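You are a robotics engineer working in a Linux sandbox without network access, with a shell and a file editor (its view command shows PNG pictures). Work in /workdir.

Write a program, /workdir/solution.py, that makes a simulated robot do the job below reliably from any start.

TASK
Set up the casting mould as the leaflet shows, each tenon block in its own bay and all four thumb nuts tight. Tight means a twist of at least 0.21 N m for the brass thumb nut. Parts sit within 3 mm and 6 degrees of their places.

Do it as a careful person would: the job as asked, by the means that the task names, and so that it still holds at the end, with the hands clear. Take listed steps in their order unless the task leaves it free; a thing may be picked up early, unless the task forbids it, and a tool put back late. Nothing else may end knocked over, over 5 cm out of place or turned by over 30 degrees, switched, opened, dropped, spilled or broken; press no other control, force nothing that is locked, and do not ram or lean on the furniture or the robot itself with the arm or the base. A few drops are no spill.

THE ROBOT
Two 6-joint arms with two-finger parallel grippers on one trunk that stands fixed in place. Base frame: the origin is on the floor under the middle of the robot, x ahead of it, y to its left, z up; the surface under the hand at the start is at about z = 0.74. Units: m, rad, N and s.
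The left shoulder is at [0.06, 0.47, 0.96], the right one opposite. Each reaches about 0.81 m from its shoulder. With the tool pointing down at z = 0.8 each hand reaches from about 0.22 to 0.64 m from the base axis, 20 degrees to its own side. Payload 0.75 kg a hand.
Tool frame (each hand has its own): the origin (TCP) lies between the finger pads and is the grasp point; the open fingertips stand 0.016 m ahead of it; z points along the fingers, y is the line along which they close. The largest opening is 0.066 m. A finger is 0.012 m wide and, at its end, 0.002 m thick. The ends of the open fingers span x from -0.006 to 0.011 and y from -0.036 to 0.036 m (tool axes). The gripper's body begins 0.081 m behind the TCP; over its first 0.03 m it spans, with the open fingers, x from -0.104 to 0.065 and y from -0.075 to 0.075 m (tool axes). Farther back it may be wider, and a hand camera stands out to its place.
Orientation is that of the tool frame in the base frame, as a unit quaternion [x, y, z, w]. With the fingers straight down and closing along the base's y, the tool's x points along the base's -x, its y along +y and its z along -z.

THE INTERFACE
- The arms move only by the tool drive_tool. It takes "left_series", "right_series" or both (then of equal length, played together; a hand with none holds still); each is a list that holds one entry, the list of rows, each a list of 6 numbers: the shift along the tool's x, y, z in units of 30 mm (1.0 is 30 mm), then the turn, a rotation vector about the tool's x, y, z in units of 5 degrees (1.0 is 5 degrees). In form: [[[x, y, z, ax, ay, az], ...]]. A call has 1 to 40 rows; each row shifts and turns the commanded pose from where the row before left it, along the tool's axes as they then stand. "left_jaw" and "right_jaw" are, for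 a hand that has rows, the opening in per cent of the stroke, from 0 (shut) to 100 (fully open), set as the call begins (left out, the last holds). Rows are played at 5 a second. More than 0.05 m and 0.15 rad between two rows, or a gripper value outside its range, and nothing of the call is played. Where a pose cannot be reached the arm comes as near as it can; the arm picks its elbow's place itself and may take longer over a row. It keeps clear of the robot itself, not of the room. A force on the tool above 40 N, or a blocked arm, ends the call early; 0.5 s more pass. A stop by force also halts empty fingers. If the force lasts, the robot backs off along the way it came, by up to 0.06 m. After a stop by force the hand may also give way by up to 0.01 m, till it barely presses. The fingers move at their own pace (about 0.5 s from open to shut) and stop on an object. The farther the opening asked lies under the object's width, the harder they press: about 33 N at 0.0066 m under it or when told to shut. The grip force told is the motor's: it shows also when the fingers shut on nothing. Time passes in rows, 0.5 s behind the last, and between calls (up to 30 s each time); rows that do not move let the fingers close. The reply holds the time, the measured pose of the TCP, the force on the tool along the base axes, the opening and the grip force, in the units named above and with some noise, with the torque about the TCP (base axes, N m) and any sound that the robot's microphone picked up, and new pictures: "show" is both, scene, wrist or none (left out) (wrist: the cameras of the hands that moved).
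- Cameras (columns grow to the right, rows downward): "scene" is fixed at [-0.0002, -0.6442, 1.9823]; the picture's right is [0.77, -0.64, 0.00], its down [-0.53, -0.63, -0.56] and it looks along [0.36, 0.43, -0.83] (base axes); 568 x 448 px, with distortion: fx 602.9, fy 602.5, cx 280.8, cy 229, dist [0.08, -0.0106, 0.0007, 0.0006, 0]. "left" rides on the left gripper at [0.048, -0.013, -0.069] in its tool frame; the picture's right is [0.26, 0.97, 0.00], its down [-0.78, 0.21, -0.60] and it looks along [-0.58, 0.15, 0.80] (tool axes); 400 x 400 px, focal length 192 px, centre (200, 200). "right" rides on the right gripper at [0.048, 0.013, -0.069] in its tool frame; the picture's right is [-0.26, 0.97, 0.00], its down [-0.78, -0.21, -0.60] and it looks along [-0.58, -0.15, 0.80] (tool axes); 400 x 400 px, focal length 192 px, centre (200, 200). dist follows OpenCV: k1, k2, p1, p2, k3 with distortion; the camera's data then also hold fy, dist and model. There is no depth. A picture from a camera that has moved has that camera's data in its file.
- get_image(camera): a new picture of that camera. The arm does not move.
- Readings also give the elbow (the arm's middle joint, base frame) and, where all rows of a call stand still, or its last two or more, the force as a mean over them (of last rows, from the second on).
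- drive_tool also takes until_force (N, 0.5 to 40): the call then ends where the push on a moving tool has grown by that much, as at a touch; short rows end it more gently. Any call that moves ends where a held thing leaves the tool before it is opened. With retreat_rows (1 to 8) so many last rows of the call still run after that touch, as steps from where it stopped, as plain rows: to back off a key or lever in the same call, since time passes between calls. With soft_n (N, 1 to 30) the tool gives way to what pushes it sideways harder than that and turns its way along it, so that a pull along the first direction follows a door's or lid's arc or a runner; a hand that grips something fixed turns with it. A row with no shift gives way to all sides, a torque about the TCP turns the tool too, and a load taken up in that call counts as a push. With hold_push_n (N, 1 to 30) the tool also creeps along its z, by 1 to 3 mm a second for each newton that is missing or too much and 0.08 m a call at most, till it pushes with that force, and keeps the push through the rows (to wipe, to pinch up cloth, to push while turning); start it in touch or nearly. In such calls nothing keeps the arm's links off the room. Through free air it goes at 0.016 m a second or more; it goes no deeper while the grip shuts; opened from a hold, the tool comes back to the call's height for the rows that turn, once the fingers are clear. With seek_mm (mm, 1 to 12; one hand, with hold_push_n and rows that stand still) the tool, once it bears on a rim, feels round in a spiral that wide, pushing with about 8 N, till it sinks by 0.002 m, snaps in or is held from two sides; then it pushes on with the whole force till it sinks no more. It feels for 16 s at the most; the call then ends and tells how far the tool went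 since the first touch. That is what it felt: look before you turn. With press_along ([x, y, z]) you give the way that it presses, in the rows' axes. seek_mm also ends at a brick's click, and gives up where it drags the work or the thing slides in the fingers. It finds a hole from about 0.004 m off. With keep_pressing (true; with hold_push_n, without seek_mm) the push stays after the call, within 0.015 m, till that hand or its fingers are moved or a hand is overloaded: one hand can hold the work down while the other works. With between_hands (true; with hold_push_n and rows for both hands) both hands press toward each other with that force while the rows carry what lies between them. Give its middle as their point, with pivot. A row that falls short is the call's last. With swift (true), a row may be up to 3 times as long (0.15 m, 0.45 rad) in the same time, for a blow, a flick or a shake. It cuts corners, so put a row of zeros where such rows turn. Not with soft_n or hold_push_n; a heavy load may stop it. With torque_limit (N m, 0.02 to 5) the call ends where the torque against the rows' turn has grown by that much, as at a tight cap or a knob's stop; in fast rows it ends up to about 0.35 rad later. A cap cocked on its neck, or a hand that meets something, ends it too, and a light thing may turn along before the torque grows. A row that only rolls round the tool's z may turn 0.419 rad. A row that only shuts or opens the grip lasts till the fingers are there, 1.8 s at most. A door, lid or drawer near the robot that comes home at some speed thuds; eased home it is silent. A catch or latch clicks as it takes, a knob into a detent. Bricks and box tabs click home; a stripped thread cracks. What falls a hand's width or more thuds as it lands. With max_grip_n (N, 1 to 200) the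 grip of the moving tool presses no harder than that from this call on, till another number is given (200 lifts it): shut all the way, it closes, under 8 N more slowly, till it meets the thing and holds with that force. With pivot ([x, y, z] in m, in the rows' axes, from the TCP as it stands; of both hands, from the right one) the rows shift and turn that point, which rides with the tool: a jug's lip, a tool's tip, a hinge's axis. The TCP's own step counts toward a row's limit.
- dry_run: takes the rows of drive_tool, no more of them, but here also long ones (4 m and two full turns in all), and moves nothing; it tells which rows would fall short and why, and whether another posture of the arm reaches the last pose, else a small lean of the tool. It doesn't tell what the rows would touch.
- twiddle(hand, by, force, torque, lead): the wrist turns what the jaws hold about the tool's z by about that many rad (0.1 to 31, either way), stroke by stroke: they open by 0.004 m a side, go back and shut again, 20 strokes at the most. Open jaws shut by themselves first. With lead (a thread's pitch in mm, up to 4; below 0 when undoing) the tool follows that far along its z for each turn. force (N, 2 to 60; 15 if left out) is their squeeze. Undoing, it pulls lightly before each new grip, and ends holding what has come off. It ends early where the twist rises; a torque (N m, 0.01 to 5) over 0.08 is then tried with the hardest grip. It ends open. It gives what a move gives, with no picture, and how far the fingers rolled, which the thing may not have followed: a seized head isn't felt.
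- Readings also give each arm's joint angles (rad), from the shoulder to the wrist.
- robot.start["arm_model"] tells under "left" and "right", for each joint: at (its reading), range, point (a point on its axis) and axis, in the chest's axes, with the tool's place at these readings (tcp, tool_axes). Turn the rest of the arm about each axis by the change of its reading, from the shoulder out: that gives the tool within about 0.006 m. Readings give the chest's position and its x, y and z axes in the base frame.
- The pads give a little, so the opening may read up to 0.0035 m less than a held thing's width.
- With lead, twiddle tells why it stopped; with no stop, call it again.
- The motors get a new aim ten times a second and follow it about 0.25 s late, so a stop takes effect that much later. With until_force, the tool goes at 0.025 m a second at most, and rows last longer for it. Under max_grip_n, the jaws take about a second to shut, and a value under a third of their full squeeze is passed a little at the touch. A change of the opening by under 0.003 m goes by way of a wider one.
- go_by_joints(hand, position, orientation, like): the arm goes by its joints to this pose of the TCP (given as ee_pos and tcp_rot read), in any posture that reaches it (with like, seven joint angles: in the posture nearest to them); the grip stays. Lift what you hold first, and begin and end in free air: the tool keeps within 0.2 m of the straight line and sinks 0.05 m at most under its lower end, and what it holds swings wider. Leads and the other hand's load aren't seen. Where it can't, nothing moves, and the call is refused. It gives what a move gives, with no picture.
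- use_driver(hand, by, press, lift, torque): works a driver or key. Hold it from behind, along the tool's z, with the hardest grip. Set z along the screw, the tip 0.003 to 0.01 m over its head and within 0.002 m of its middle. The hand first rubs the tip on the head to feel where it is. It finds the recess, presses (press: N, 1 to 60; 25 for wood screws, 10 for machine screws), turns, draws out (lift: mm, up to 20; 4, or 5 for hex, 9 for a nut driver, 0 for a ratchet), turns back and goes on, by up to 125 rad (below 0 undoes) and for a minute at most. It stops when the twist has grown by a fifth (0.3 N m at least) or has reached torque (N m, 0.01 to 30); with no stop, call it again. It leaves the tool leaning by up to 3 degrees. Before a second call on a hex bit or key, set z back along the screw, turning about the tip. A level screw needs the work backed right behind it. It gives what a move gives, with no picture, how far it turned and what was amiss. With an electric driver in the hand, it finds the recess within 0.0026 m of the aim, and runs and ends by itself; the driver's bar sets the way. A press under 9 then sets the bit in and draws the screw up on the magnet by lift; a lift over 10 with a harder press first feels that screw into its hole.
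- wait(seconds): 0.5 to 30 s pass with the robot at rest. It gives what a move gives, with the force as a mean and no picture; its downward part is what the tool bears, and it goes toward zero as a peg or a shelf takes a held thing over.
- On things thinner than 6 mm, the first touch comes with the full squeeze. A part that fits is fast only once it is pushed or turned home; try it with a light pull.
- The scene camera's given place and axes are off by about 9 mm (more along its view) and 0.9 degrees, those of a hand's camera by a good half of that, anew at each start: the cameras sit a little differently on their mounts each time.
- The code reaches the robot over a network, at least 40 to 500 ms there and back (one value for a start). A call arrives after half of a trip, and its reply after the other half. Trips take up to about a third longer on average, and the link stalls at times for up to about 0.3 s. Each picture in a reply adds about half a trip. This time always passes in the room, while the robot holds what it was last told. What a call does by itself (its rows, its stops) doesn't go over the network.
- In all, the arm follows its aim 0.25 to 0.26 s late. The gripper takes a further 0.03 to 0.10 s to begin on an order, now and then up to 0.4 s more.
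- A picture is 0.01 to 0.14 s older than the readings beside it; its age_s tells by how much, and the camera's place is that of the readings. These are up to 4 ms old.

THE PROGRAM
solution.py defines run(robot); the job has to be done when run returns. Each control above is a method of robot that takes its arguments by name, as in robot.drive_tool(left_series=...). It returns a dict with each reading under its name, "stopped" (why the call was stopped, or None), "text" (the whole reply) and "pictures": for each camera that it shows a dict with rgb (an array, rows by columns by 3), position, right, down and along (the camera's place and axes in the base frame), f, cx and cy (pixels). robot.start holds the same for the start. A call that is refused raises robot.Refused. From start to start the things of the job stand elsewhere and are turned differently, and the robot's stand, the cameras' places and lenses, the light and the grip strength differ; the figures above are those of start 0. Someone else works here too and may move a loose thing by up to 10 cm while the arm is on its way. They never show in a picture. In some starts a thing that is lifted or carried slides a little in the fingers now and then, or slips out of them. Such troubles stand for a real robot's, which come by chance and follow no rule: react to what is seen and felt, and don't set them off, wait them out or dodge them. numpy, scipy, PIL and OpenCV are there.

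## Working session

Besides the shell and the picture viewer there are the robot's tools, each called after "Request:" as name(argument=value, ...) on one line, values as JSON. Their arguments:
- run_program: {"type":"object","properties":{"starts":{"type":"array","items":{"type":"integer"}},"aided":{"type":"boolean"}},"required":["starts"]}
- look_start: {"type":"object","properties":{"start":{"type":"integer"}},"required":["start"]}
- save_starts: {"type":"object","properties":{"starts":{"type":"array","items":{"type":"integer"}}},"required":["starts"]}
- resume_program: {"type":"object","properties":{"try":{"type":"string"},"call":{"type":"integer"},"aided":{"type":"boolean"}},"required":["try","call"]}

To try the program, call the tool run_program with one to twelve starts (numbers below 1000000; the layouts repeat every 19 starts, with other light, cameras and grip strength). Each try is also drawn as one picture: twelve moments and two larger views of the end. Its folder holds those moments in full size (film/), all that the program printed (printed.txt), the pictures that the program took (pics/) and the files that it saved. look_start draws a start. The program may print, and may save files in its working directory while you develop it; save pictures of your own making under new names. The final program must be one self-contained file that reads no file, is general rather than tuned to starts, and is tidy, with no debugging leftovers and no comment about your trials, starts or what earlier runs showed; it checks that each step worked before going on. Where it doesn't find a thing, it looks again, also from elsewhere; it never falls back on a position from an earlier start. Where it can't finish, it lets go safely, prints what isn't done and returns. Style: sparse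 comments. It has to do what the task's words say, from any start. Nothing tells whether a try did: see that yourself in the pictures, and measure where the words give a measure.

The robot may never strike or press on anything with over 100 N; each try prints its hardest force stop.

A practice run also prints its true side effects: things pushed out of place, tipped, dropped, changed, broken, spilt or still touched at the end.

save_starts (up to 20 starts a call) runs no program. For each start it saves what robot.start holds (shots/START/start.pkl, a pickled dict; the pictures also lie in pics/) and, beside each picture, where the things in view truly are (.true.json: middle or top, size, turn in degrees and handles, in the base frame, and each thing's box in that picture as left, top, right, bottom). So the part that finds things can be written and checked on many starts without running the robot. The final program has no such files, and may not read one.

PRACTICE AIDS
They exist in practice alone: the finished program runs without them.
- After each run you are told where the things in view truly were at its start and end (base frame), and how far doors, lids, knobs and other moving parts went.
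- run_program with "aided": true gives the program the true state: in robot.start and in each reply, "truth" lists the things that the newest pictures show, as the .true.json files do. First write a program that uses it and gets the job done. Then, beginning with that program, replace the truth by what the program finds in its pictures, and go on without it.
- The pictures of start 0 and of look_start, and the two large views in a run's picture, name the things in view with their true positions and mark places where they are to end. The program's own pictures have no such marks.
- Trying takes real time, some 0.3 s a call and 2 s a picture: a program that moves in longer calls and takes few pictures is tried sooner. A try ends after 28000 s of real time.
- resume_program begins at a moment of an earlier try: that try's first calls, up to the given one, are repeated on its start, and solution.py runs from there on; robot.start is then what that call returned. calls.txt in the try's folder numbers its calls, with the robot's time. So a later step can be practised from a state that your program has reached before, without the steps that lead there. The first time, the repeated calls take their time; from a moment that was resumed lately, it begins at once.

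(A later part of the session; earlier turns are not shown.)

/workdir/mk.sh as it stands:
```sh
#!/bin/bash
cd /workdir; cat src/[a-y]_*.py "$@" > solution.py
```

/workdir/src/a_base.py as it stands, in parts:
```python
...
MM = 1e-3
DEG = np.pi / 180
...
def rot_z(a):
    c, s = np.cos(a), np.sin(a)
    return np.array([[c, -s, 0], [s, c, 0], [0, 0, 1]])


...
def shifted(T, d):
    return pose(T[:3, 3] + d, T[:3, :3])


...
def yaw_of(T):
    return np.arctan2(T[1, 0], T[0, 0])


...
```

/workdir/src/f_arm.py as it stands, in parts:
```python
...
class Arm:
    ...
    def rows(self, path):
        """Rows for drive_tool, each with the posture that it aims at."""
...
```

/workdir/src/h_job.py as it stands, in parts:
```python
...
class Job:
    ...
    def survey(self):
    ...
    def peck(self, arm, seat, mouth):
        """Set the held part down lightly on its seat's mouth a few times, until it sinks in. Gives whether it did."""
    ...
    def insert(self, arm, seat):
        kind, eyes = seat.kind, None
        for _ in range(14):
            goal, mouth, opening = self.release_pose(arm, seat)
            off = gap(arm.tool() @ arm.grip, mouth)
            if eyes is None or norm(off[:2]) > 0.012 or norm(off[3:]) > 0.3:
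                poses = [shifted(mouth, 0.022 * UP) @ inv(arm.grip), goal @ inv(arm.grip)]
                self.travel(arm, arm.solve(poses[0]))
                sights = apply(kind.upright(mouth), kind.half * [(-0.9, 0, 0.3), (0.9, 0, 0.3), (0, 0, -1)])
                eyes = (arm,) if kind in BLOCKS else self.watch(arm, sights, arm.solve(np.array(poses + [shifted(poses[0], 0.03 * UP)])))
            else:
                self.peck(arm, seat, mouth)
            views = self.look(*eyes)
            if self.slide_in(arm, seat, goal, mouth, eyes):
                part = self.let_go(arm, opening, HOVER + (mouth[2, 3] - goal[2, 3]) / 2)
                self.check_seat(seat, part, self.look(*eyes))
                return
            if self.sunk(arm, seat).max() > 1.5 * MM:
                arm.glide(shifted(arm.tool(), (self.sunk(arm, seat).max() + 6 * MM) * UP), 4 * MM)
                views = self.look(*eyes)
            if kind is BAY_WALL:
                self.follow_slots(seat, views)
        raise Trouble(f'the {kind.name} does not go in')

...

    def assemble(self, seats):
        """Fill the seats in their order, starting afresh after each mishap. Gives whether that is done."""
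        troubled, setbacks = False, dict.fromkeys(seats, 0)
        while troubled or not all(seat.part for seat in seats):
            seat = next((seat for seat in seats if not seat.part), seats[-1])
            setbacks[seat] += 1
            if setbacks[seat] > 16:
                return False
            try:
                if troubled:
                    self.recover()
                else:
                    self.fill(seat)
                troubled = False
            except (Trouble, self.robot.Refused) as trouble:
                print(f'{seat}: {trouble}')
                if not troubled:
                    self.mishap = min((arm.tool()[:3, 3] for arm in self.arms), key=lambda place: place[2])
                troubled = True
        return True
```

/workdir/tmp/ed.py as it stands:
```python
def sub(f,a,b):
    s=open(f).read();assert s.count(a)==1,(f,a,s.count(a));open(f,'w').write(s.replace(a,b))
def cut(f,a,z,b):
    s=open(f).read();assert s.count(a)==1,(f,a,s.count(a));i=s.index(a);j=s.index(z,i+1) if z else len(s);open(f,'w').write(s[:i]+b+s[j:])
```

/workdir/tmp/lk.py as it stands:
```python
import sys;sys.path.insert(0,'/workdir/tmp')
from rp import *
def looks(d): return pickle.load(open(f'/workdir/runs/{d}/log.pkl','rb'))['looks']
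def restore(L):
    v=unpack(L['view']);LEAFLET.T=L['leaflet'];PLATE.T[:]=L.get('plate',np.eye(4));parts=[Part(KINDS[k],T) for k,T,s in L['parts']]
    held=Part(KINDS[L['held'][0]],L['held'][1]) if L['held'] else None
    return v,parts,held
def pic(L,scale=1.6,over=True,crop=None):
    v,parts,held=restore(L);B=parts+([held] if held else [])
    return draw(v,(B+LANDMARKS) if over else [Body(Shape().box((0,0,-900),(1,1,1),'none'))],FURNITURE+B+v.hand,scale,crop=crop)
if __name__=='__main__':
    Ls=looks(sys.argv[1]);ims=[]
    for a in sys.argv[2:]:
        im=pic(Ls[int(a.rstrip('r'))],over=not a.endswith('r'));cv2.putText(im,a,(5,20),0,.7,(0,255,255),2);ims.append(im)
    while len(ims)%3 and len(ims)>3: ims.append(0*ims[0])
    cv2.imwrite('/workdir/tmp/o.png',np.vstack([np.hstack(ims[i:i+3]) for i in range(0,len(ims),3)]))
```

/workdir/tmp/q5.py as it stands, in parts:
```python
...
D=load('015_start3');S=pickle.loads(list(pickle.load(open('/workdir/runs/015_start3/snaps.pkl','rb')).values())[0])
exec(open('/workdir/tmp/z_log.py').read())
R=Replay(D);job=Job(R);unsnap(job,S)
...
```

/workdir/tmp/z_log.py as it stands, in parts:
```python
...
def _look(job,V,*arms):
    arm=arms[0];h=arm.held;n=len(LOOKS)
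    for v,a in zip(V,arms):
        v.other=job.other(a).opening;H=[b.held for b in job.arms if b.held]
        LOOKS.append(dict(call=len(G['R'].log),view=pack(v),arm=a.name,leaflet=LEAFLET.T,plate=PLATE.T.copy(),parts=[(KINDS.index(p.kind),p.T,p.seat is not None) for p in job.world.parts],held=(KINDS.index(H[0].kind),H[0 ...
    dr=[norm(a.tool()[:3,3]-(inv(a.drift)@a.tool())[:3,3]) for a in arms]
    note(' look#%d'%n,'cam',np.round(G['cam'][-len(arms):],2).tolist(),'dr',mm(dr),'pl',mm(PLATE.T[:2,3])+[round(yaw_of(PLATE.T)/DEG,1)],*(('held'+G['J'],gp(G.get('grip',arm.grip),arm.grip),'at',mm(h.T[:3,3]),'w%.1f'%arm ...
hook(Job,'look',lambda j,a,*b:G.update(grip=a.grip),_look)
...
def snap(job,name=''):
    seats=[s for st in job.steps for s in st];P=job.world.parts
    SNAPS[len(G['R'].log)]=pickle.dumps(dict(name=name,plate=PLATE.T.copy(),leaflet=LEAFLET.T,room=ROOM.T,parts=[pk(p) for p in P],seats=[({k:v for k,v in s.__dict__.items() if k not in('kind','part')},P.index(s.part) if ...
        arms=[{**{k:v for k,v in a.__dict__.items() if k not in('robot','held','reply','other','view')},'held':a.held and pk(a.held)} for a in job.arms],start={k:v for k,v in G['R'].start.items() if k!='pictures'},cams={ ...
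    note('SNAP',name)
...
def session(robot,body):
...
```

```bash
cd /workdir; export OPENBLAS_NUM_THREADS=1
python3 - <<'E'
import sys;sys.path.insert(0,'/workdir/tmp')
from ed import *
f='src/h_job.py'
sub(f,"    def assemble(self, seats):","    def assemble(self, seats, patience=16):")
sub(f,"if setbacks[seat] > 16:","if setbacks[seat] > patience:")
sub(f,"                self.peck(arm, seat, mouth)\n","                self.peck(arm, seat, shifted(mouth, 0.55 * MM * max(attempt - 2, 0) ** 0.6 * rot_z(2.4 * attempt)[0]))\n")
sub(f,"        for _ in range(14):\n            goal, mouth","        for attempt in range(14):\n            goal, mouth")
sub('tmp/z_log.py',"[round(yaw_of(PLATE.T)/DEG,1)]","[round(float(yaw_of(PLATE.T)/DEG),1)]")
E
cat > tmp/t2.py <<'E'
def body(job):
    if not RESUME: job.survey()
    job.assemble(job.seats[:15],4)
    snap(job,'nuts')
def run(robot): session(robot,body)
E
./mk.sh tmp/z_log.py tmp/t2.py
```

```text
(no output)
```

Request:
run_program(starts=[3,10,4,2,1])

```text
start 3: the program ran to its end; ended at 762 s after 458 calls; force stops 0; side effects: mould washer is still touched; picture: runs/020_start3/film.png
truly, at the start (base frame, m): red tenon block middle [0.497, -0.4, 0.756], turned 165.0 degrees; green tenon block middle [0.31, -0.202, 0.756], turned -18.0 degrees; blue tenon block middle [0.349, -0.338, 0.762], turned 165.0 degrees; yellow end wall middle [0.581, 0.277, 0.775], turned -90.0 degrees; yellow end wall middle [0.628, 0.277, 0.775], turned -90.0 degrees; white bay wall middle [0.397, 0.277, 0.773], turned -90.0 degrees; white bay wall middle [0.442, 0.277, 0.773], turned -90.0 degrees; white bay wall middle [0.487, 0.277, 0.773], turned -90.0 degrees; white bay wall middle [0.532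, 0.277, 0.773], turned -90.0 degrees; aluminium clamp bar middle [0.51, -0.127, 0.768], turned -90.0 degrees; aluminium clamp bar middle [0.51, -0.183, 0.768], turned -90.0 degrees; thick red washer middle [0.363, -0.153, 0.751], turned 21.0 degrees; thick red washer middle [0.412, -0.356, 0.756], turned -108.0 degrees; thick red washer middle [0.49, -0.325, 0.756], turned -70.0 degrees; thick red washer middle [0.337, -0.277, 0.744], turned -117.0 degrees; brass thumb nut middle [0.338, -0.055, 0.748], turned 172.0 degrees
truly, at the end (base frame, m): red tenon block middle [0.448, 0.068, 0.785], turned 90.0 degrees; green tenon block middle [0.495, 0.069, 0.785], turned -90.0 degrees; blue tenon block middle [0.542, 0.07, 0.785], turned -90.0 degrees; yellow end wall middle [0.495, -0.061, 0.792], turned 180.0 degrees; yellow end wall middle [0.495, 0.105, 0.792], turned 0.0 degrees; white bay wall middle [0.518, 0.022, 0.795], turned 90.0 degrees; white bay wall middle [0.564, 0.021, 0.795], turned 90.0 degrees; white bay wall middle [0.472, 0.022, 0.795], turned -90.0 degrees; white bay wall middle [0.426, 0.023, 0.795], turned -90.0 degrees; aluminium clamp bar middle [0.495, 0.063, 0.822], turned -90.0 degrees; aluminium clamp bar middle [0.496, -0.019, 0.822], turned -90.0 degrees; thick red washer middle [0.592, 0.067, 0.881], turned -134.0 degrees; thick red washer middle [0.412, -0.356, 0.756], turned -108.0 degrees; thick red washer middle [0.49, -0.325, 0.756], turned -70.0 degrees; thick red washer middle [0.337, -0.277, 0.744], turned -117.0 degrees; brass thumb nut middle [0.338, -0.055, 0.748], turned 172.0 degrees
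seated 11 troubles 4 cpu 106

start 10: the program ran to its end; ended at 376 s after 209 calls; force stops 0; side effects: none; picture: runs/020_start10/film.png
truly, at the start (base frame, m): red tenon block middle [0.719, -0.271, 0.756], turned -163.0 degrees; green tenon block middle [0.378, -0.359, 0.756], turned 37.0 degrees; blue tenon block middle [0.319, -0.12, 0.756], turned 165.0 degrees; yellow end wall middle [0.581, 0.327, 0.775], turned -90.0 degrees; yellow end wall middle [0.628, 0.327, 0.775], turned -90.0 degrees; white bay wall middle [0.397, 0.327, 0.773], turned -90.0 degrees; white bay wall middle [0.442, 0.327, 0.773], turned -90.0 degrees; white bay wall middle [0.487, 0.327, 0.773], turned -90.0 degrees; white bay wall middle [0.532, 0.327, 0.773], turned -90.0 degrees; aluminium clamp bar middle [0.51, -0.077, 0.768], turned -90.0 degrees; aluminium clamp bar middle [0.51, -0.133, 0.768], turned -90.0 degrees; thick red washer middle [0.608, -0.4, 0.744], turned -130.0 degrees; thick red washer middle [0.578, -0.211, 0.756], turned 169.0 degrees; thick red washer middle [0.298, -0.27, 0.744], turned 107.0 degrees; thick red washer middle [0.251, -0.007, 0.744], turned 161.0 degrees; brass thumb nut middle [0.588, -0.323, 0.755], turned -179.0 degrees
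truly, at the end (base frame, m): red tenon block middle [0.719, -0.271, 0.756], turned -163.0 degrees; green tenon block middle [0.378, -0.359, 0.756], turned 37.0 degrees; blue tenon block middle [0.307, -0.133, 0.756], turned 180.0 degrees; yellow end wall middle [0.581, 0.327, 0.775], turned -90.0 degrees; yellow end wall middle [0.628, 0.327, 0.775], turned -90.0 degrees; white bay wall middle [0.397, 0.327, 0.773], turned -90.0 degrees; white bay wall middle [0.442, 0.327, 0.773], turned -90.0 degrees; white bay wall middle [0.487, 0.327, 0.773], turned -90.0 degrees; white bay wall middle [0.532, 0.327, 0.773], turned -90.0 degrees; aluminium clamp bar middle [0.51, -0.077, 0.768], turned -90.0 degrees; aluminium clamp bar middle [0.51, -0.133, 0.768], turned -90.0 degrees; thick red washer middle [0.608, -0.4, 0.744], turned -130.0 degrees; thick red washer middle [0.578, -0.211, 0.756], turned 169.0 degrees; thick red washer middle [0.298, -0.27, 0.744], turned 107.0 degrees; thick red washer middle [0.251, -0.007, 0.744], turned 161.0 degrees; brass thumb nut middle [0.588, -0.323, 0.755], turned -179.0 degrees
seated 0 troubles 2 cpu 25

start 4: the program ran to its end; ended at 1175 s after 681 calls; force stops 0; side effects: mould washer is still touched; picture: runs/020_start4/film.png
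truly, at the start (base frame, m): red tenon block middle [0.35, -0.262, 0.756], turned 158.0 degrees; green tenon block middle [0.425, -0.238, 0.768], turned -82.0 degrees; blue tenon block middle [0.561, -0.252, 0.768], turned -113.0 degrees; yellow end wall middle [0.631, 0.277, 0.775], turned -90.0 degrees; yellow end wall middle [0.678, 0.277, 0.775], turned -90.0 degrees; white bay wall middle [0.447, 0.277, 0.773], turned -90.0 degrees; white bay wall middle [0.492, 0.277, 0.773], turned -90.0 degrees; white bay wall middle [0.537, 0.277, 0.773], turned -90.0 degrees; white bay wall middle [0.582, 0.277, 0.773], turned -90.0 degrees; aluminium clamp bar middle [0.56, -0.127, 0.768], turned -90.0 degrees; aluminium clamp bar middle [0.665, -0.415, 0.746], turned -85.0 degrees; thick red washer middle [0.411, -0.355, 0.75], turned -130.0 degrees; thick red washer middle [0.326, -0.162, 0.744], turned 98.0 degrees; thick red washer middle [0.534, -0.173, 0.756], turned -130.0 degrees; thick red washer middle [0.337, 0.018, 0.744], turned 109.0 degrees; brass thumb nut middle [0.734, -0.262, 0.748], turned -41.0 degrees
truly, at the end (base frame, m): red tenon block middle [0.499, 0.068, 0.785], turned -90.0 degrees; green tenon block middle [0.544, 0.068, 0.785], turned -90.0 degrees; blue tenon block middle [0.592, 0.069, 0.785], turned -90.0 degrees; yellow end wall middle [0.545, -0.061, 0.792], turned 180.0 degrees; yellow end wall middle [0.545, 0.105, 0.792], turned 0.0 degrees; white bay wall middle [0.614, 0.022, 0.795], turned -90.0 degrees; white bay wall middle [0.569, 0.021, 0.795], turned -90.0 degrees; white bay wall middle [0.476, 0.023, 0.795], turned -90.0 degrees; white bay wall middle [0.522, 0.022, 0.795], turned -90.0 degrees; aluminium clamp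 bar middle [0.545, 0.065, 0.822], turned -90.0 degrees; aluminium clamp bar middle [0.545, -0.02, 0.822], turned -90.0 degrees; thick red washer middle [0.635, -0.02, 0.877], turned 105.0 degrees; thick red washer middle [0.641, 0.064, 0.832], turned 106.0 degrees; thick red washer middle [0.534, -0.173, 0.756], turned -130.0 degrees; thick red washer middle [0.337, 0.018, 0.744], turned 109.0 degrees; brass thumb nut middle [0.734, -0.262, 0.748], turned -41.0 degrees
seated 12 troubles 5 cpu 204

start 2: the program ran to its end; ended at 755 s after 452 calls; force stops 0; side effects: none; picture: runs/020_start2/film.png
truly, at the start (base frame, m): red tenon block middle [0.401, -0.195, 0.768], turned 93.0 degrees; green tenon block middle [0.46, -0.172, 0.768], turned -60.0 degrees; blue tenon block middle [0.701, -0.173, 0.756], turned -110.0 degrees; yellow end wall middle [0.581, 0.377, 0.775], turned -90.0 degrees; yellow end wall middle [0.629, 0.462, 0.775], turned -91.0 degrees; white bay wall middle [0.397, 0.377, 0.773], turned -90.0 degrees; white bay wall middle [0.442, 0.377, 0.773], turned -90.0 degrees; white bay wall middle [0.487, 0.377, 0.773], turned -90.0 degrees; white bay wall middle [0.532, 0.377, 0.773], turned -90.0 degrees; aluminium clamp bar middle [0.51, -0.027, 0.768], turned -90.0 degrees; aluminium clamp bar middle [0.562, -0.277, 0.746], turned 88.0 degrees; thick red washer middle [0.327, -0.14, 0.744], turned 8.0 degrees; thick red washer middle [0.539, -0.065, 0.756], turned -102.0 degrees; thick red washer middle [0.417, -0.097, 0.756], turned -11.0 degrees; thick red washer middle [0.564, -0.188, 0.756], turned -40.0 degrees; brass thumb nut middle [0.359, -0.024, 0.751], turned 128.0 degrees
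truly, at the end (base frame, m): red tenon block middle [0.447, 0.171, 0.785], turned 90.0 degrees; green tenon block middle [0.494, 0.17, 0.785], turned -90.0 degrees; blue tenon block middle [0.539, 0.171, 0.785], turned 89.0 degrees; yellow end wall middle [0.493, 0.207, 0.792], turned 0.0 degrees; yellow end wall middle [0.493, 0.041, 0.792], turned 180.0 degrees; white bay wall middle [0.397, 0.377, 0.773], turned -90.0 degrees; white bay wall middle [0.442, 0.377, 0.773], turned -90.0 degrees; white bay wall middle [0.272, -0.075, 0.761], turned -120.0 degrees; white bay wall middle [0.532, 0.377, 0.773], turned -90.0 degrees; aluminium clamp bar middle [0.51, -0.027, 0.768], turned -90.0 degrees; aluminium clamp bar middle [0.562, -0.277, 0.746], turned 88.0 degrees; thick red washer middle [0.327, -0.14, 0.744], turned 8.0 degrees; thick red washer middle [0.539, -0.065, 0.756], turned -103.0 degrees; thick red washer middle [0.417, -0.097, 0.756], turned -11.0 degrees; thick red washer middle [0.564, -0.188, 0.756], turned -40.0 degrees; brass thumb nut middle [0.359, -0.024, 0.751], turned 129.0 degrees
seated 5 troubles 2 cpu 116

start 1: the program ran to its end; ended at 1716 s after 974 calls; force stops 0; side effects: none; picture: runs/020_start1/film.png
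truly, at the start (base frame, m): red tenon block middle [0.307, -0.15, 0.756], turned -5.0 degrees; green tenon block middle [0.391, -0.24, 0.768], turned 58.0 degrees; blue tenon block middle [0.521, -0.268, 0.768], turned -22.0 degrees; yellow end wall middle [0.581, 0.277, 0.775], turned -90.0 degrees; yellow end wall middle [0.628, 0.277, 0.775], turned -90.0 degrees; white bay wall middle [0.397, 0.277, 0.773], turned -90.0 degrees; white bay wall middle [0.442, 0.277, 0.773], turned -90.0 degrees; white bay wall middle [0.487, 0.277, 0.773], turned -90.0 degrees; white bay wall middle [0.532, 0.277, 0.773], turned -90.0 degrees; aluminium clamp bar middle [0.51, -0.127, 0.768], turned -90.0 degrees; aluminium clamp bar middle [0.51, -0.183, 0.768], turned -90.0 degrees; thick red washer middle [0.409, -0.327, 0.756], turned -58.0 degrees; thick red washer middle [0.497, -0.409, 0.744], turned 18.0 degrees; thick red washer middle [0.466, -0.333, 0.756], turned 65.0 degrees; thick red washer middle [0.425, -0.438, 0.744], turned -112.0 degrees; brass thumb nut middle [0.343, -0.377, 0.748], turned -104.0 degrees
truly, at the end (base frame, m): red tenon block middle [0.45, 0.07, 0.785], turned 90.0 degrees; green tenon block middle [0.497, 0.068, 0.785], turned -90.0 degrees; blue tenon block middle [0.542, 0.069, 0.785], turned 90.0 degrees; yellow end wall middle [0.496, -0.061, 0.792], turned 180.0 degrees; yellow end wall middle [0.497, 0.105, 0.792], turned 0.0 degrees; white bay wall middle [0.52, 0.021, 0.795], turned 90.0 degrees; white bay wall middle [0.474, 0.023, 0.795], turned -90.0 degrees; white bay wall middle [0.566, 0.022, 0.795], turned 90.0 degrees; white bay wall middle [0.428, 0.022, 0.795], turned -91.0 degrees; aluminium clamp bar middle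 [0.496, 0.064, 0.822], turned -91.0 degrees; aluminium clamp bar middle [0.497, -0.02, 0.822], turned -90.0 degrees; thick red washer middle [0.4, 0.065, 0.832], turned 53.0 degrees; thick red washer middle [0.592, -0.021, 0.832], turned 114.0 degrees; thick red washer middle [0.593, 0.063, 0.832], turned 175.0 degrees; thick red washer middle [0.4, -0.02, 0.832], turned -44.0 degrees; brass thumb nut middle [0.343, -0.377, 0.748], turned -104.0 degrees
seated 15 troubles 4 cpu 223
```

```bash
cd /workdir; cat > tmp/sm.py <<'E'
import sys,re
for d in sys.argv[1:]:
    print('==',d);cur=None;rows=[]
    for l in open(f'/workdir/runs/{d}/trace.txt'):
        m=re.match(r'(\d+) t(\d+) (.*)',l)
        if not m:
            if 'Error' in l or 'File' in l: rows.append([0,0,'   '+l.strip()[-110:],0,''])
            continue
        c,t,x=int(m[1]),int(m[2]),m[3].strip()
        if x.startswith('SNAP'): cur=[c,t,re.sub(r' tenon block| mm on the plate| at|clamp |thumb ','',x[5:]),0,''];rows.append(cur)
        elif cur is None: continue
        elif x.startswith('peck'): cur[3]+=1
        elif x.startswith('plan'): cur[4]+=' '+' '.join(re.findall(r'(left|right) (c\S+) (lean\d+).* (\w+)$',x)[0]).replace('left','L').replace('right','R').replace('lean','/').replace(' direct','')
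        elif x.startswith('TROUBLE'): cur[4]+=' !'+x[8:70]
        elif x.startswith('NOT SEATED'): cur[4]+=' NOTSEATED'
        elif x.startswith('SEATED') and '+' not in cur[4][-1:]: cur[4]+=' +'
        elif x.startswith('search '): cur[4]+=' '+x
        elif x.startswith('NUT'): cur[4]+=' '+x[4:]
    for r in rows: print(r[0],'t%d'%r[1],r[2],'p%d'%r[3] if r[3] else '',r[4])
E
python3 tmp/sm.py 020_start1 020_start3 020_start4 020_start2 020_start10
```

```text
== 020_start1
29 t43 blue (46, 47)   R c2.3 /0 stop
45 t84 blue (46, 47) p1  L c0.2 /20 +
65 t121 green (0, 47)   R c2.0 /40 !the right arm stopped: stopped in row 8 (right hand): the held +
84 t162 green (0, 47) p4  R c2.1 /40 R c1.7 /50 +
107 t204 red (-46, 47) p6  L c0.5 /30 +
133 t255 end wall (0, -83)   L c2.2 /0 stop
152 t299 end wall (0, -83) p52  R c0.2 /10 !the end wall does not go in +
279 t522 end wall (0, -83) p4  R c0.2 /10 +
305 t567 end wall (0, 83) p1  L c0.6 /20 +
331 t615 bay wall (69, 0) p52  L c1.9 /30 !the bay wall does not go in +
443 t832 bay wall (69, -0) p24  L c1.9 /30 +
547 t983 bay wall (23, 0) p49  L c0.7 /30 !the bay wall does not go in +
661 t1181 bay wall (23, -0) p2  L c0.7 /30 +
699 t1242 bay wall (-23, 0) p5  L c0.4 /10 +
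738 t1304 bay wall (-69, 0) p2  R c0.8 /20 +
776 t1359 bar (0, 42) p1  R c2.3 /50 +
806 t1407 bar (0, -42) p1  R c0.4 /20 +
835 t1454 washer (96, 42)   R c2.8 /0 stop
851 t1515 washer (96, 42) p1  L c0.7 /30 +
883 t1570 washer (96, -42) p2  R c1.0 /35 +
913 t1620 washer (-96, 42) p2  R c0.5 /20 +
944 t1671 washer (-96, -42) p1  R c0.1 /0 +
974 t1715 nuts  
== 020_start3
29 t41 blue (46, 47)   R c2.5 /25 stop
46 t82 blue (46, 47) p2  L c0.3 /20 +
67 t120 green (0, 47) p3  R c1.3 /40 +
89 t157 red (-46, 47) p1  R c1.0 /30 +
109 t190 end wall (0, -83)   L c2.2 /0 stop
127 t232 end wall (0, -83) p3  R c0.1 /10 +
157 t279 end wall (0, 83) p8  L c0.5 /20 +
190 t338 bay wall (69, 0) p2  L c1.7 /30 +
222 t395 bay wall (23, 0) p16  L c0.6 /20 +
284 t484 bay wall (-23, 0) p2  L c0.3 /10 +
316 t531 bay wall (-69, 0) p2  L c0.2 /0 +
349 t580 bar (0, 42) p1  R c1.8 /50 +
378 t628 bar (0, -42) p1  R c0.3 /20 +
407 t674 washer (96, 42) p15  R c2.2 /7 !the washer cannot be put in as it is held !no place to put the washer down !no place to put the washer down !no place to put the washer down
458 t760 nuts  
== 020_start4
29 t42 blue (46, 47)   R c2.5 /0 stop
44 t78 blue (46, 47) p1  L c0.5 /30 +
65 t117 green (0, 47)   R c2.4 /0 stop
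81 t146 green (0, 47) p1  L c0.4 /20 +
102 t181 red (-46, 47)   R c2.4 /0 stop
120 t214 red (-46, 47) p1  L c0.3 /20 +
142 t251 end wall (0, -83)   L c2.9 /10 stop
161 t290 end wall (0, -83) p52  R c0.5 /30 !the end wall does not go in +
272 t488 end wall (0, -83) p7  R c0.5 /30 +
306 t542 end wall (0, 83) p26  L c2.1 /31 NOTSEATED
375 t650 end wall (0, 83) p6  L c0.3 /11 +
407 t699 bay wall (69, 0) p4  L c4.6 /50 +
445 t780 bay wall (23, 0) p1  L c1.1 /40 +
478 t825 bay wall (-23, 0) p3  L c0.5 /20 +
511 t877 bay wall (-69, 0) p1  L c0.5 /10 +
546 t928 bar (0, 42)   R c4.2 /40 stop
562 t987 bar (0, 42) p1  L c0.5 /20 +
593 t1035 bar (0, -42) p5  R c1.3 /30 +
628 t1091 washer (96, 42) p5  L c1.0 /35 +
664 t1145 washer (96, -42)   R c1.6 /18 !the washer cannot be put in as it is held !no place to put the washer down !no place to put the washer down !no place to put the washer down
681 t1173 nuts  
== 020_start2
29 t40 blue (46, 47)   R c17.1 /49 stop
45 t98 blue (46, 47)   R c3.5 /40 stop
63 t139 blue (46, 47) p2  L c0.1 /10 +
86 t178 green (0, 47) p2  L c2.7 /50 +
110 t212 red (-46, 47) p2  L c3.7 /50 +
131 t246 end wall (0, -83) p15  L c0.3 /10 +
201 t338 end wall (0, 83) p1  L c0.3 /0 +
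226 t374 bay wall (69, 0) p52  L c0.7 /20 !the bay wall does not go in +
333 t551 bay wall (69, -0) p52  L c0.6 /20 !the bay wall does not go in +
452 t754 nuts  
== 020_start10
29 t45 blue (46, 47) p45  L c0.5 /30 !the blue tenon block does not go in
118 t212 blue (46, 47) p45  L c0.5 /30 !the blue tenon block does not go in
209 t376 nuts  
```

```bash
cd /workdir; cat > tmp/tr.sh <<'E'
#!/bin/bash
# tr.sh run from to
awk -v a=$2 -v b=$3 '$1+0>=a && $1+0<=b' /workdir/runs/$1/trace.txt | sed 's/, /,/g; s/ t[0-9]* / /; s/\.0,/,/g; s/\.0\]/]/g' | cut -c1-${4:-190}
E
chmod +x tmp/tr.sh; tmp/tr.sh 020_start10 36 62; echo; tmp/tr.sh 020_start1 160 190;
```

```text
36  look#1 cam [0.55] dr [0.2] pl [0,-0,0] held[0.53,0.53,0.54][0.95,0.95,0.95] [3,-0.7,-0.8][0,-0.1,-0.3] at [-178.4,-190.3,49.8] w43.9
36  taken [3.3,-0.7,-2.1][0,-0.1,-0.3]
36 insert blue tenon block at (46,47) mm on the plate
38  look#2 cam [0.7] dr [0.6] pl [0.4,0.7,-0.2] held[0.29,0.35,0.3][0.67,0.74,0.69] [-2.8,0.3,0.2][-0.1,5.9,0.1] at [46.6,47.5,60.7] w43.9
38   sunk [-21.2,-24.6,-21,-24.5]
39  land [1.3]
40  land [1.5]
41   peck [0.3,-0.2,1][-0.3,-0.2,-0.3]
42   peck [0.6,1.7,-0][-0.8,-0.4,0.1]
43   peck [0.4,-0.1,0.7][-0.3,-0.4,0]
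44   peck [0.7,1.5,-0.7][-0.4,-0.5,0]
45  look#3 cam [0.67] dr [0.4] pl [0.9,0.7,0] held[0.3,0.4,0.3][0.71,0.82,0.72] [1.7,0,-0.8][0,-5.4,-0.2] at [45.3,48.8,37.7] w43.9
45   sunk [-1.7,1.7,-1.2,2.2]
47  look#4 cam [0.73] dr [0.6] pl [0.5,0.5,-0] held[0.35,0.34,0.3][0.76,0.76,0.68] [0.8,-0.2,-1][0.1,0.4,-0.1] at [42.5,48.4,46.4] w43.9
48   peck [-1.2,-0.3,-1.1][-0,-0.2,-0.4]
49   peck [-0.9,1.3,-2.4][-0.1,-0.1,-0]
50  look#5 cam [0.72] dr [0.2] pl [0.8,0.5,-0] held[0.37,0.37,0.36][0.84,0.85,0.84] [-0.6,0.1,-0][0,-0.3,-0.1] at [46,48.4,37.2] w43.9
50   sunk [0.6,0.9,0.8,1]
51   peck [-0.5,1.2,-2.4][-0.2,-0.2,-0.1]
52  look#6 cam [0.72] dr [0.3] pl [0.8,0.7,0] held[0.38,0.38,0.39][0.84,0.84,0.85] [0.1,0,0.2][-0,0.5,0] at [46.2,48.2,36.3] w43.9
52   sunk [1.7,1.5,1.8,1.6]
54  look#7 cam [0.77] dr [0.2] pl [0.9,0.4,-0] held[0.33,0.35,0.31][0.8,0.79,0.75] [0.3,-0.1,-0.2][0.1,0.2,-0.1] at [44.1,48.7,44.2] w43.9
55   peck [-1.3,-0.3,0.1][0,-0.3,-0.2]
56   peck [-0.5,0,-0.9][-0.2,-0.1,-0.1]
57   peck [-0.2,1.1,-0.9][0.1,-0.2,-0]
58   peck [-0.3,0,-0.7][-0.1,-0.2,-0.1]
59  look#8 cam [0.7] dr [0.3] pl [0.9,0.5,0] held[0.39,0.39,0.39][0.87,0.87,0.87] [0.2,-0.1,-0.3][-0.1,-0.2,0.1] at [45.2,47.4,38.7] w43.9
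59   sunk [-0.8,-0.6,-0.7,-0.5]
60   peck [-0.7,0.3,-1.5][-0.1,-0.1,0.1]
61   peck [0.4,-0.4,-0.4][-0.2,-0.4,-0.4]
62   peck [-0.5,0.3,-1.1][-0.1,0.2,0.1]

160  look#28 cam [0.5] dr [0.8] pl [2,1.2,0.1] held[0.5,0.5,0.5][0.59,0.59,0.59] [0.5,-0.1,-0.6][-0.2,-0.4,0.1] at [-183.1,39.2,52.2] w15.2
160  taken [-0.5,-0.1,-1.3][-0.2,-0.4,0.1]
160 insert end wall at (0,-83) mm on the plate
162  watch 2 [-205,37,186]
164  look#29 cam [0.5,0.52] dr [0.6,0.2] pl [0.2,0.1,0.1] held[0.48,0.48,0.48][0.56,0.56,0.56] [-0.1,-0.1,-0.1][-0.1,0.3,0.1] at [3.1,-84.6,64.8] w15.2
164   sunk [-20.2,-20.2,-19.5,-19.5]
165  land [3]
166  land [2.3]
167   peck [-1.1,0.3,0.4][0.4,-0.4,-0.1]
168   peck [-0.2,-0.6,-1.6][0.5,-0.4,0.1]
169   peck [-0.6,0.6,0.5][0.6,-0.5,-0.3]
170   peck [-0.2,-0.7,-1.2][0.3,-0.2,0.1]
172  look#31 cam [0.44,0.51] dr [0.4,0.4] pl [-0,0.1,0] held[0.51,0.5,0.5][0.59,0.58,0.58] [-0.8,-0.1,0.8][-0,-0.3,-0.1] at [0.7,-84,43.2] w15.2
172   sunk [2.7,2.6,1,0.9]
175  look#33 cam [0.48,0.51] dr [0.1,0.3] pl [-0,0.2,0] held[0.5,0.5,0.5][0.58,0.58,0.58] [0.5,0.1,-0.5][-0,0.2,0.1] at [1.2,-83.9,51.6] w15.2
176   peck [-0.2,0.1,-0][0.5,-0.5,-0.2]
177   peck [-0.2,0.2,-0.3][0.2,-0.3,0.2]
178   peck [-0.2,0.6,-0.2][0.4,-0.4,-0]
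179   peck [-0.2,0.3,-0.1][0.3,-0.4,-0.1]
181  look#35 cam [0,0.51] dr [0.4,0.3] pl [0.3,0.2,0] held[0.5,0.5,0.5][0.58,0.58,0.58] [-0.2,-0.1,0.4][0.1,-0.4,-0.1] at [0.6,-82.4,44.7] w15.2
181   sunk [1.5,1.4,-0.7,-0.8]
182   peck [-0.9,-0.3,-1.5][0.3,-0.2,0.1]
183   peck [0.3,1.4,-0.6][0.3,-0.5,0.2]
184   peck [-0,0.2,-0.9][0.4,-0.4,-0]
185   peck [0.1,0.8,-0.8][0.5,-0.5,0.2]
187  look#37 cam [0.41,0.51] dr [0.4,0.1] pl [0.1,0.1,-0] held[0.49,0.49,0.49][0.57,0.58,0.57] [-0.8,-0,0.4][-0.1,0,0] at [0.7,-82.5,44.1] w15.2
187   sunk [1.6,1.5,0.3,0.1]
190  look#39 cam [0.37,0.51] dr [0.2,0.1] pl [0.1,0.2,0] held[0.5,0.5,0.5][0.58,0.58,0.58] [0.5,0.1,-0.5][-0,0.2,0.1] at [1,-81.7,54.1] w15.2
```

```bash
cd /workdir; export OPENBLAS_NUM_THREADS=1; tmp/tr.sh 020_start1 190 262 | grep -v 'look#' | awk '{printf "%s ", $0; if ($2=="sunk") print ""}' | sed 's/\]\[[^]]*\]/]/g; s/ *peck//g' | cut -c1-200; echo; tmp/tr.sh 020_start1 290 305; python3 tmp/lc.py 020_start1 s260 31r 31 32r 32 s100 @-78,-83,24 32r 32 @78,-83,24 32r 32
```

```text
191 [-0.1,-0.4,-0.6] 192 [-0.2,0.6,-0.3] 193 [1.1,-0.1,-0.5] 194 [0.4,0.2,-0.4] 196   sunk [1.5,1.4,-0.3,-0.4] 
197 [-0.7,0.4,-1.1] 198 [-0.2,0.5,-1] 199 [-0.5,-0.1,-1.1] 200 [1.3,-0,-0.7] 202   sunk [1.5,1.4,-0.2,-0.2] 
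203 [0.5,-0.5,-1.3] 204 [-0.4,0.6,-1.2] 205 [-0.8,-0.6,-1.2] 206 [0,-0.2,-1.4] 208   sunk [1.5,1.5,0.8,0.7] 
212 [-0.6,-0,-1.1] 213 [0.2,-0.5,-0.9] 214 [-0.1,-0.2,-0.9] 215 [1.3,0.7,-0.7] 217   sunk [1.6,1.6,-0.2,-0.2] 
221 [-0.6,-0.7,-1.3] 222 [-0.9,0.8,-0.9] 223 [0.5,-0.1,-1.4] 224 [-0.2,0.5,-0.6] 226   sunk [1.1,1.1,-0.4,-0.4] 
227 [0.5,-0.1,-1.1] 228 [0,-0.2,-0.9] 229 [-0,0.2,-0.9] 230 [1.4,-0.1,-1.3] 232   sunk [1.7,1.7,1.1,1.1] 
236 [0.3,-0,-0.5] 237 [0,-1.1,-0.4] 238 [-0.6,0.1,-0.6] 239 [-0.8,0.9,-0.7] 241   sunk [1.3,1.3,-0.5,-0.5] 
242 [-0.4,-0.6,-1.1] 243 [0.1,-1,-1] 244 [-0.4,0.2,-1.3] 245 [-0.1,0.4,-1.7] 247   sunk [1.7,1.8,0.8,0.8] 
251 [1.2,0.5,-0.1] 252 [-0.3,-0,-0.3] 253 [-0.5,-0.2,-0.2] 254 [0.2,-0.5,-0] 256   sunk [1.2,1.3,-0.9,-0.8] 
257 [-0.3,0.1,-0.7] 258 [0.1,0.4,-0.7] 259 [-0.4,-0.5,-0.7] 260 [0.3,0.5,-0.7] 262   sunk [1.4,1.4,-0.2,-0.2] 
262 TROUBLE the end wall does not go in 262 PRINT end wall at (0,-83) mm on the plate: the end wall does not go in 262 recover 

290  watch 2 [-204,34,188]
292  look#75 cam [0.52,0.52] dr [0.9,0.1] pl [0.4,0.3,0] held[0.48,0.48,0.48][0.56,0.56,0.56] [0.3,-0,-0.4][-0,0.4,0.1] at [2.9,-83.2,67.1] w15.2
292   sunk [-22.3,-22.2,-22,-21.9]
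293  land [3.1]
294  land [1]
295   peck [-0.3,-1.1,-0.6][0.4,-0.4,-0.1]
296   peck [-1.8,0.5,0.1][0.3,-0.3,-0.1]
297   peck [-1.5,0.4,0.1][0.5,-0.3,0.1]
298   peck [-0.5,-0.5,-2.5][0.2,-0.2,0.2]
300  look#77 cam [0.39,0.51] dr [0.5,0.3] pl [0.2,0.2,-0] held[0.5,0.5,0.5][0.58,0.58,0.58] [-1.1,-0.1,0.8][-0.2,-0.2,0] at [0.8,-83.8,41.8] w15.2
300   sunk [3.9,3.8,2.6,2.4]
300   in [3.9,3.8,2.6,2.4]
305  look#79 cam [0.56,0.49] dr [0.9,0.2] pl [0.2,0.3,-0]
305  SEATED end wall at (0,-83) mm on the plate [0.56,0.57][0.64,0.65] 
305 SNAP end wall at (0,83) mm on the plate
305 plan end wall [133,255,23] tilt0 left c0.6 lean20 [8,-0,15] direct
```

View /workdir/tmp/o.png

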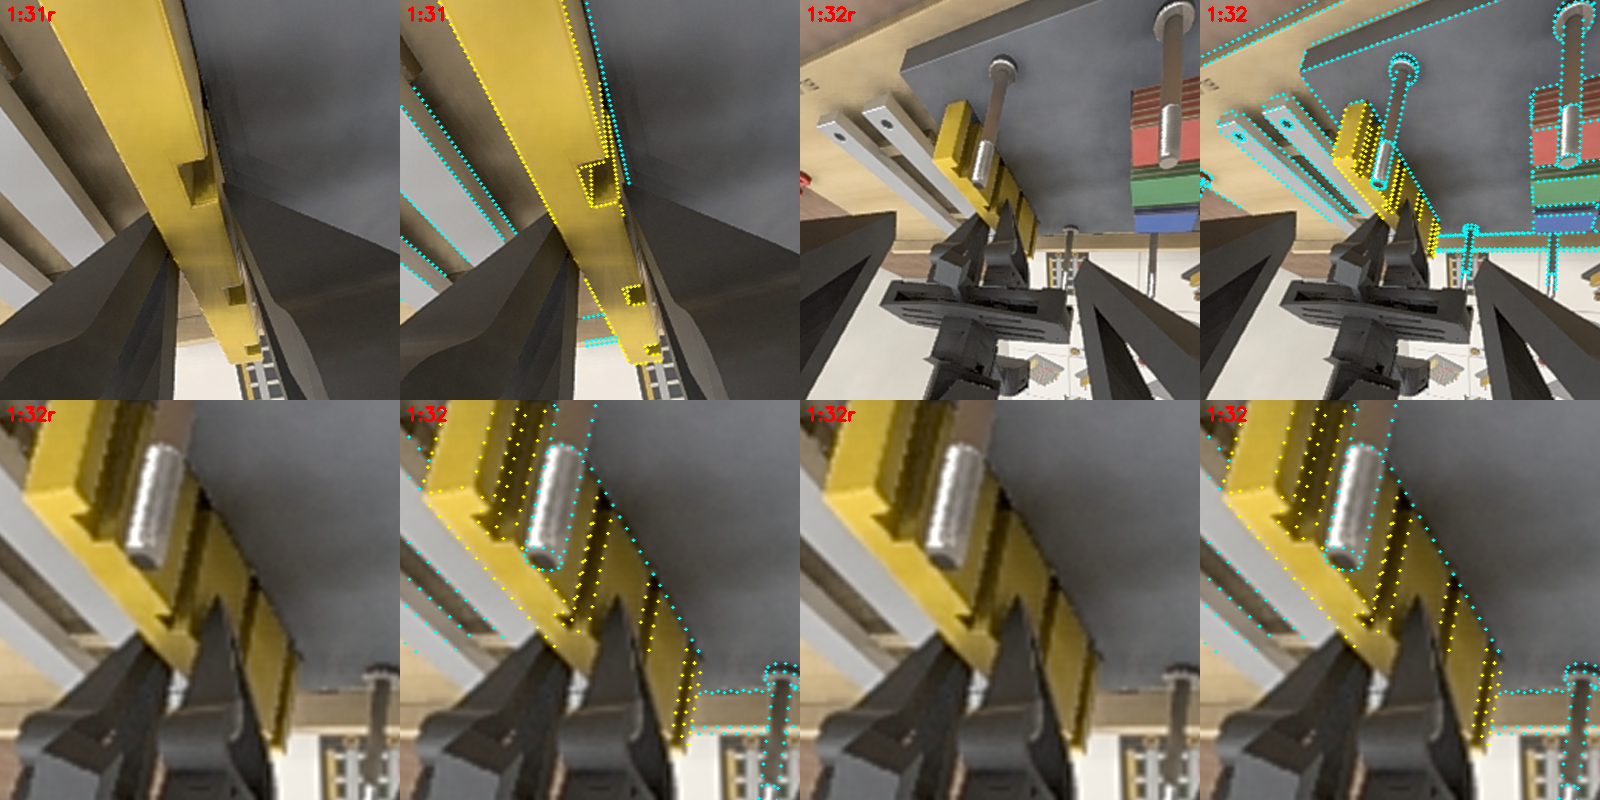

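```bash
cd /workdir; export OPENBLAS_NUM_THREADS=1; tmp/tr.sh 020_start3 407 452 | grep -v 'PRINT\|land' | cut -c1-170; tmp/tr.sh 020_start4 664 678| grep -v 'PRINT\|land' | cut -c1-170
```

```text
407  look#135 cam [0.55,0.47] dr [0.4,0.4] pl [0,0.6,-0]
407  SEATED clamp bar at (0,-42) mm on the plate [0.6,0.63][0.64,0.67] 
407 SNAP washer at (96,42) mm on the plate
407 plan washer [-132,-175,-1] tilt46 right c2.2 lean7 [0,0,3] direct
409  look#137 cam [0.65] dr [0.1] pl [0,0.6,-0]
409  confirm True fit0.60 [-0.4,0.2,0.1][-1.1,0.8,-1.1]
414  look#138 cam [0.67] dr [0.1] pl [0,0.6,-0] held[0.51,0.51,0.54][0.94,0.94,0.96] [-0.4,-0.2,0.6][-0.1,0.9,0.1] at [-131.6,-173.5,43.2] w20.7
414  taken [-0.3,-0.2,-0.1][-0.2,1,0.1]
414 insert washer at (96,42) mm on the plate
416  watch 2 [-1,193,321]
418  look#139 cam [0.61,0.54] dr [0.6,0.3] pl [-0,-0,-0] held[0.55,0.55,0.55][0.54,0.55,0.55] [0.5,0.1,-0.7][0,-0.2,-0] at [96.6,41.5,125.5] w20.7
418   sunk [-21.1,-21,-21,-21]
421   peck [0.4,-1.5,-1.8][0.1,-0.1,-0.2]
422   peck [0.1,-1.5,-1.8][0.2,-0.2,0.1]
423   peck [-0,-0.7,-1.8][0.1,-0.4,0.1]
424   peck [-0.2,-0.6,-1.7][0.2,-0.2,-0]
426  look#141 cam [0.63,0.57] dr [0.4,0.4] pl [-0,0.1,-0] held[0.54,0.53,0.53][0.58,0.58,0.58] [0.1,-0.1,-0][0,-0,-0] at [95.7,42.4,102.9] w20.7
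426   sunk [1.6,1.6,1.7,1.7]
429  look#143 cam [0.6,0.57] dr [0.3,0.4] pl [-0,0.1,-0] held[0.53,0.52,0.52][0.52,0.52,0.52] [-0.1,-0,0][0,0.2,-0] at [97.2,43.2,112.5] w20.7
430   peck [0.2,-0.5,-2.9][-0,-0.3,-0]
432  look#145 cam [0.63,0.58] dr [0.4,0.4] pl [-0.1,0.1,-0] held[0.54,0.53,0.53][0.6,0.6,0.6] [0,-0,-0][-0,-0.2,0] at [95.9,42.1,101.8] w20.7
432   sunk [2.6,2.6,2.7,2.7]
435  look#147 cam [0.62,0.57] dr [0.2,0.4] pl [0,0.2,-0] held[0.46,0.52,0.51][0.48,0.57,0.56] [0.1,0.2,-0.3][-0,4.2,-0] at [98.1,44,103.6] w20.7
436   peck [0.1,0.1,-1.9][0.4,-0.3,-0.1]
437   peck [-0,-1.2,-1][0.5,-0.1,0]
438   peck [0.1,-0,-2][0.4,-0.2,0.1]
439   peck [-0.2,0.3,-1.1][0.2,-0.4,-0.1]
441  look#149 cam [0.63,0.58] dr [0.4,0.5] pl [-0,0.1,-0] held[0.55,0.57,0.56][0.58,0.61,0.61] [-0.2,0.1,-0.3][-0,1.7,0] at [95.2,42.5,103.7] w20.6
441   sunk [0.9,0.9,0.7,0.7]
442   peck [0.1,-0.2,-1.3][0.3,-0.4,0.1]
443   peck [0.7,-0.4,-2.6][0.1,-0.3,-0.2]
445  look#151 cam [0.62,0.58] dr [0.5,0.5] pl [-0,-0,-0] held[0.57,0.59,0.6][0.63,0.65,0.65] [0,0.1,-0.2][-0,-0.1,0] at [95.4,42.2,102.2] w20.6
445   sunk [2.2,2.2,2.3,2.3]
448  look#153 cam [0.59,0.58] dr [0.5,0.4] pl [0,0.1,-0] held[0.58,0.62,0.63][0.58,0.62,0.63] [0.3,0.1,-0.3][-0,0.8,0] at [96,42.9,110.8] w20.6
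449   peck [0.8,0.6,-0.1][0.3,-0.4,-0.1]
450   peck [-0.6,1.1,-0.7][0.2,-0.2,-0.1]
451   peck [-0.1,-0.4,-1.5][0.1,-0.2,-0.1]
452   peck [-0.5,-0.4,-1.3][0.2,-0.1,-0]
664  look#208 cam [0.57,0.56] dr [0.9,0.2] pl [-0.8,-0.3,-0.1]
664  SEATED washer at (96,42) mm on the plate [0.5,0.5][0.81,0.81] 
664 SNAP washer at (96,-42) mm on the plate
664 plan washer [-135,-377,-0] tilt37 right c1.6 lean18 [-0,0,3] direct
666  look#210 cam [0.67] dr [0.1] pl [-0.8,-0.3,-0.1]
666  confirm True fit0.66 [-0.7,0,-1.6][3.3,3.5,2.6]
675  look#211 cam [0.63] dr [0.1] pl [-0.8,-0.3,-0.1] held[0.65,0.66,0.66][1.07,1.08,1.08] [-0.2,0.2,0.4][0,-0.2,0.1] at [-136.5,-377.4,41.2] w20.8
675  taken [0.1,0.2,-0.7][-0.1,-0.4,0.1]
675 insert washer at (96,-42) mm on the plate
676  watch 2 [8,89,185]
678  look#212 cam [0.57,0.59] dr [0.7,0.1] pl [-0.5,0.4,-0] held[0.52,0.52,0.53][0.9,0.9,0.92] [0.3,0.2,-1.4][-0,-0.2,-0] at [90.5,-40.7,125] w20.6
678   sunk [-20.5,-20.5,-20.4,-20.5]
678 TROUBLE the washer cannot be put in as it is held
678 recover
```

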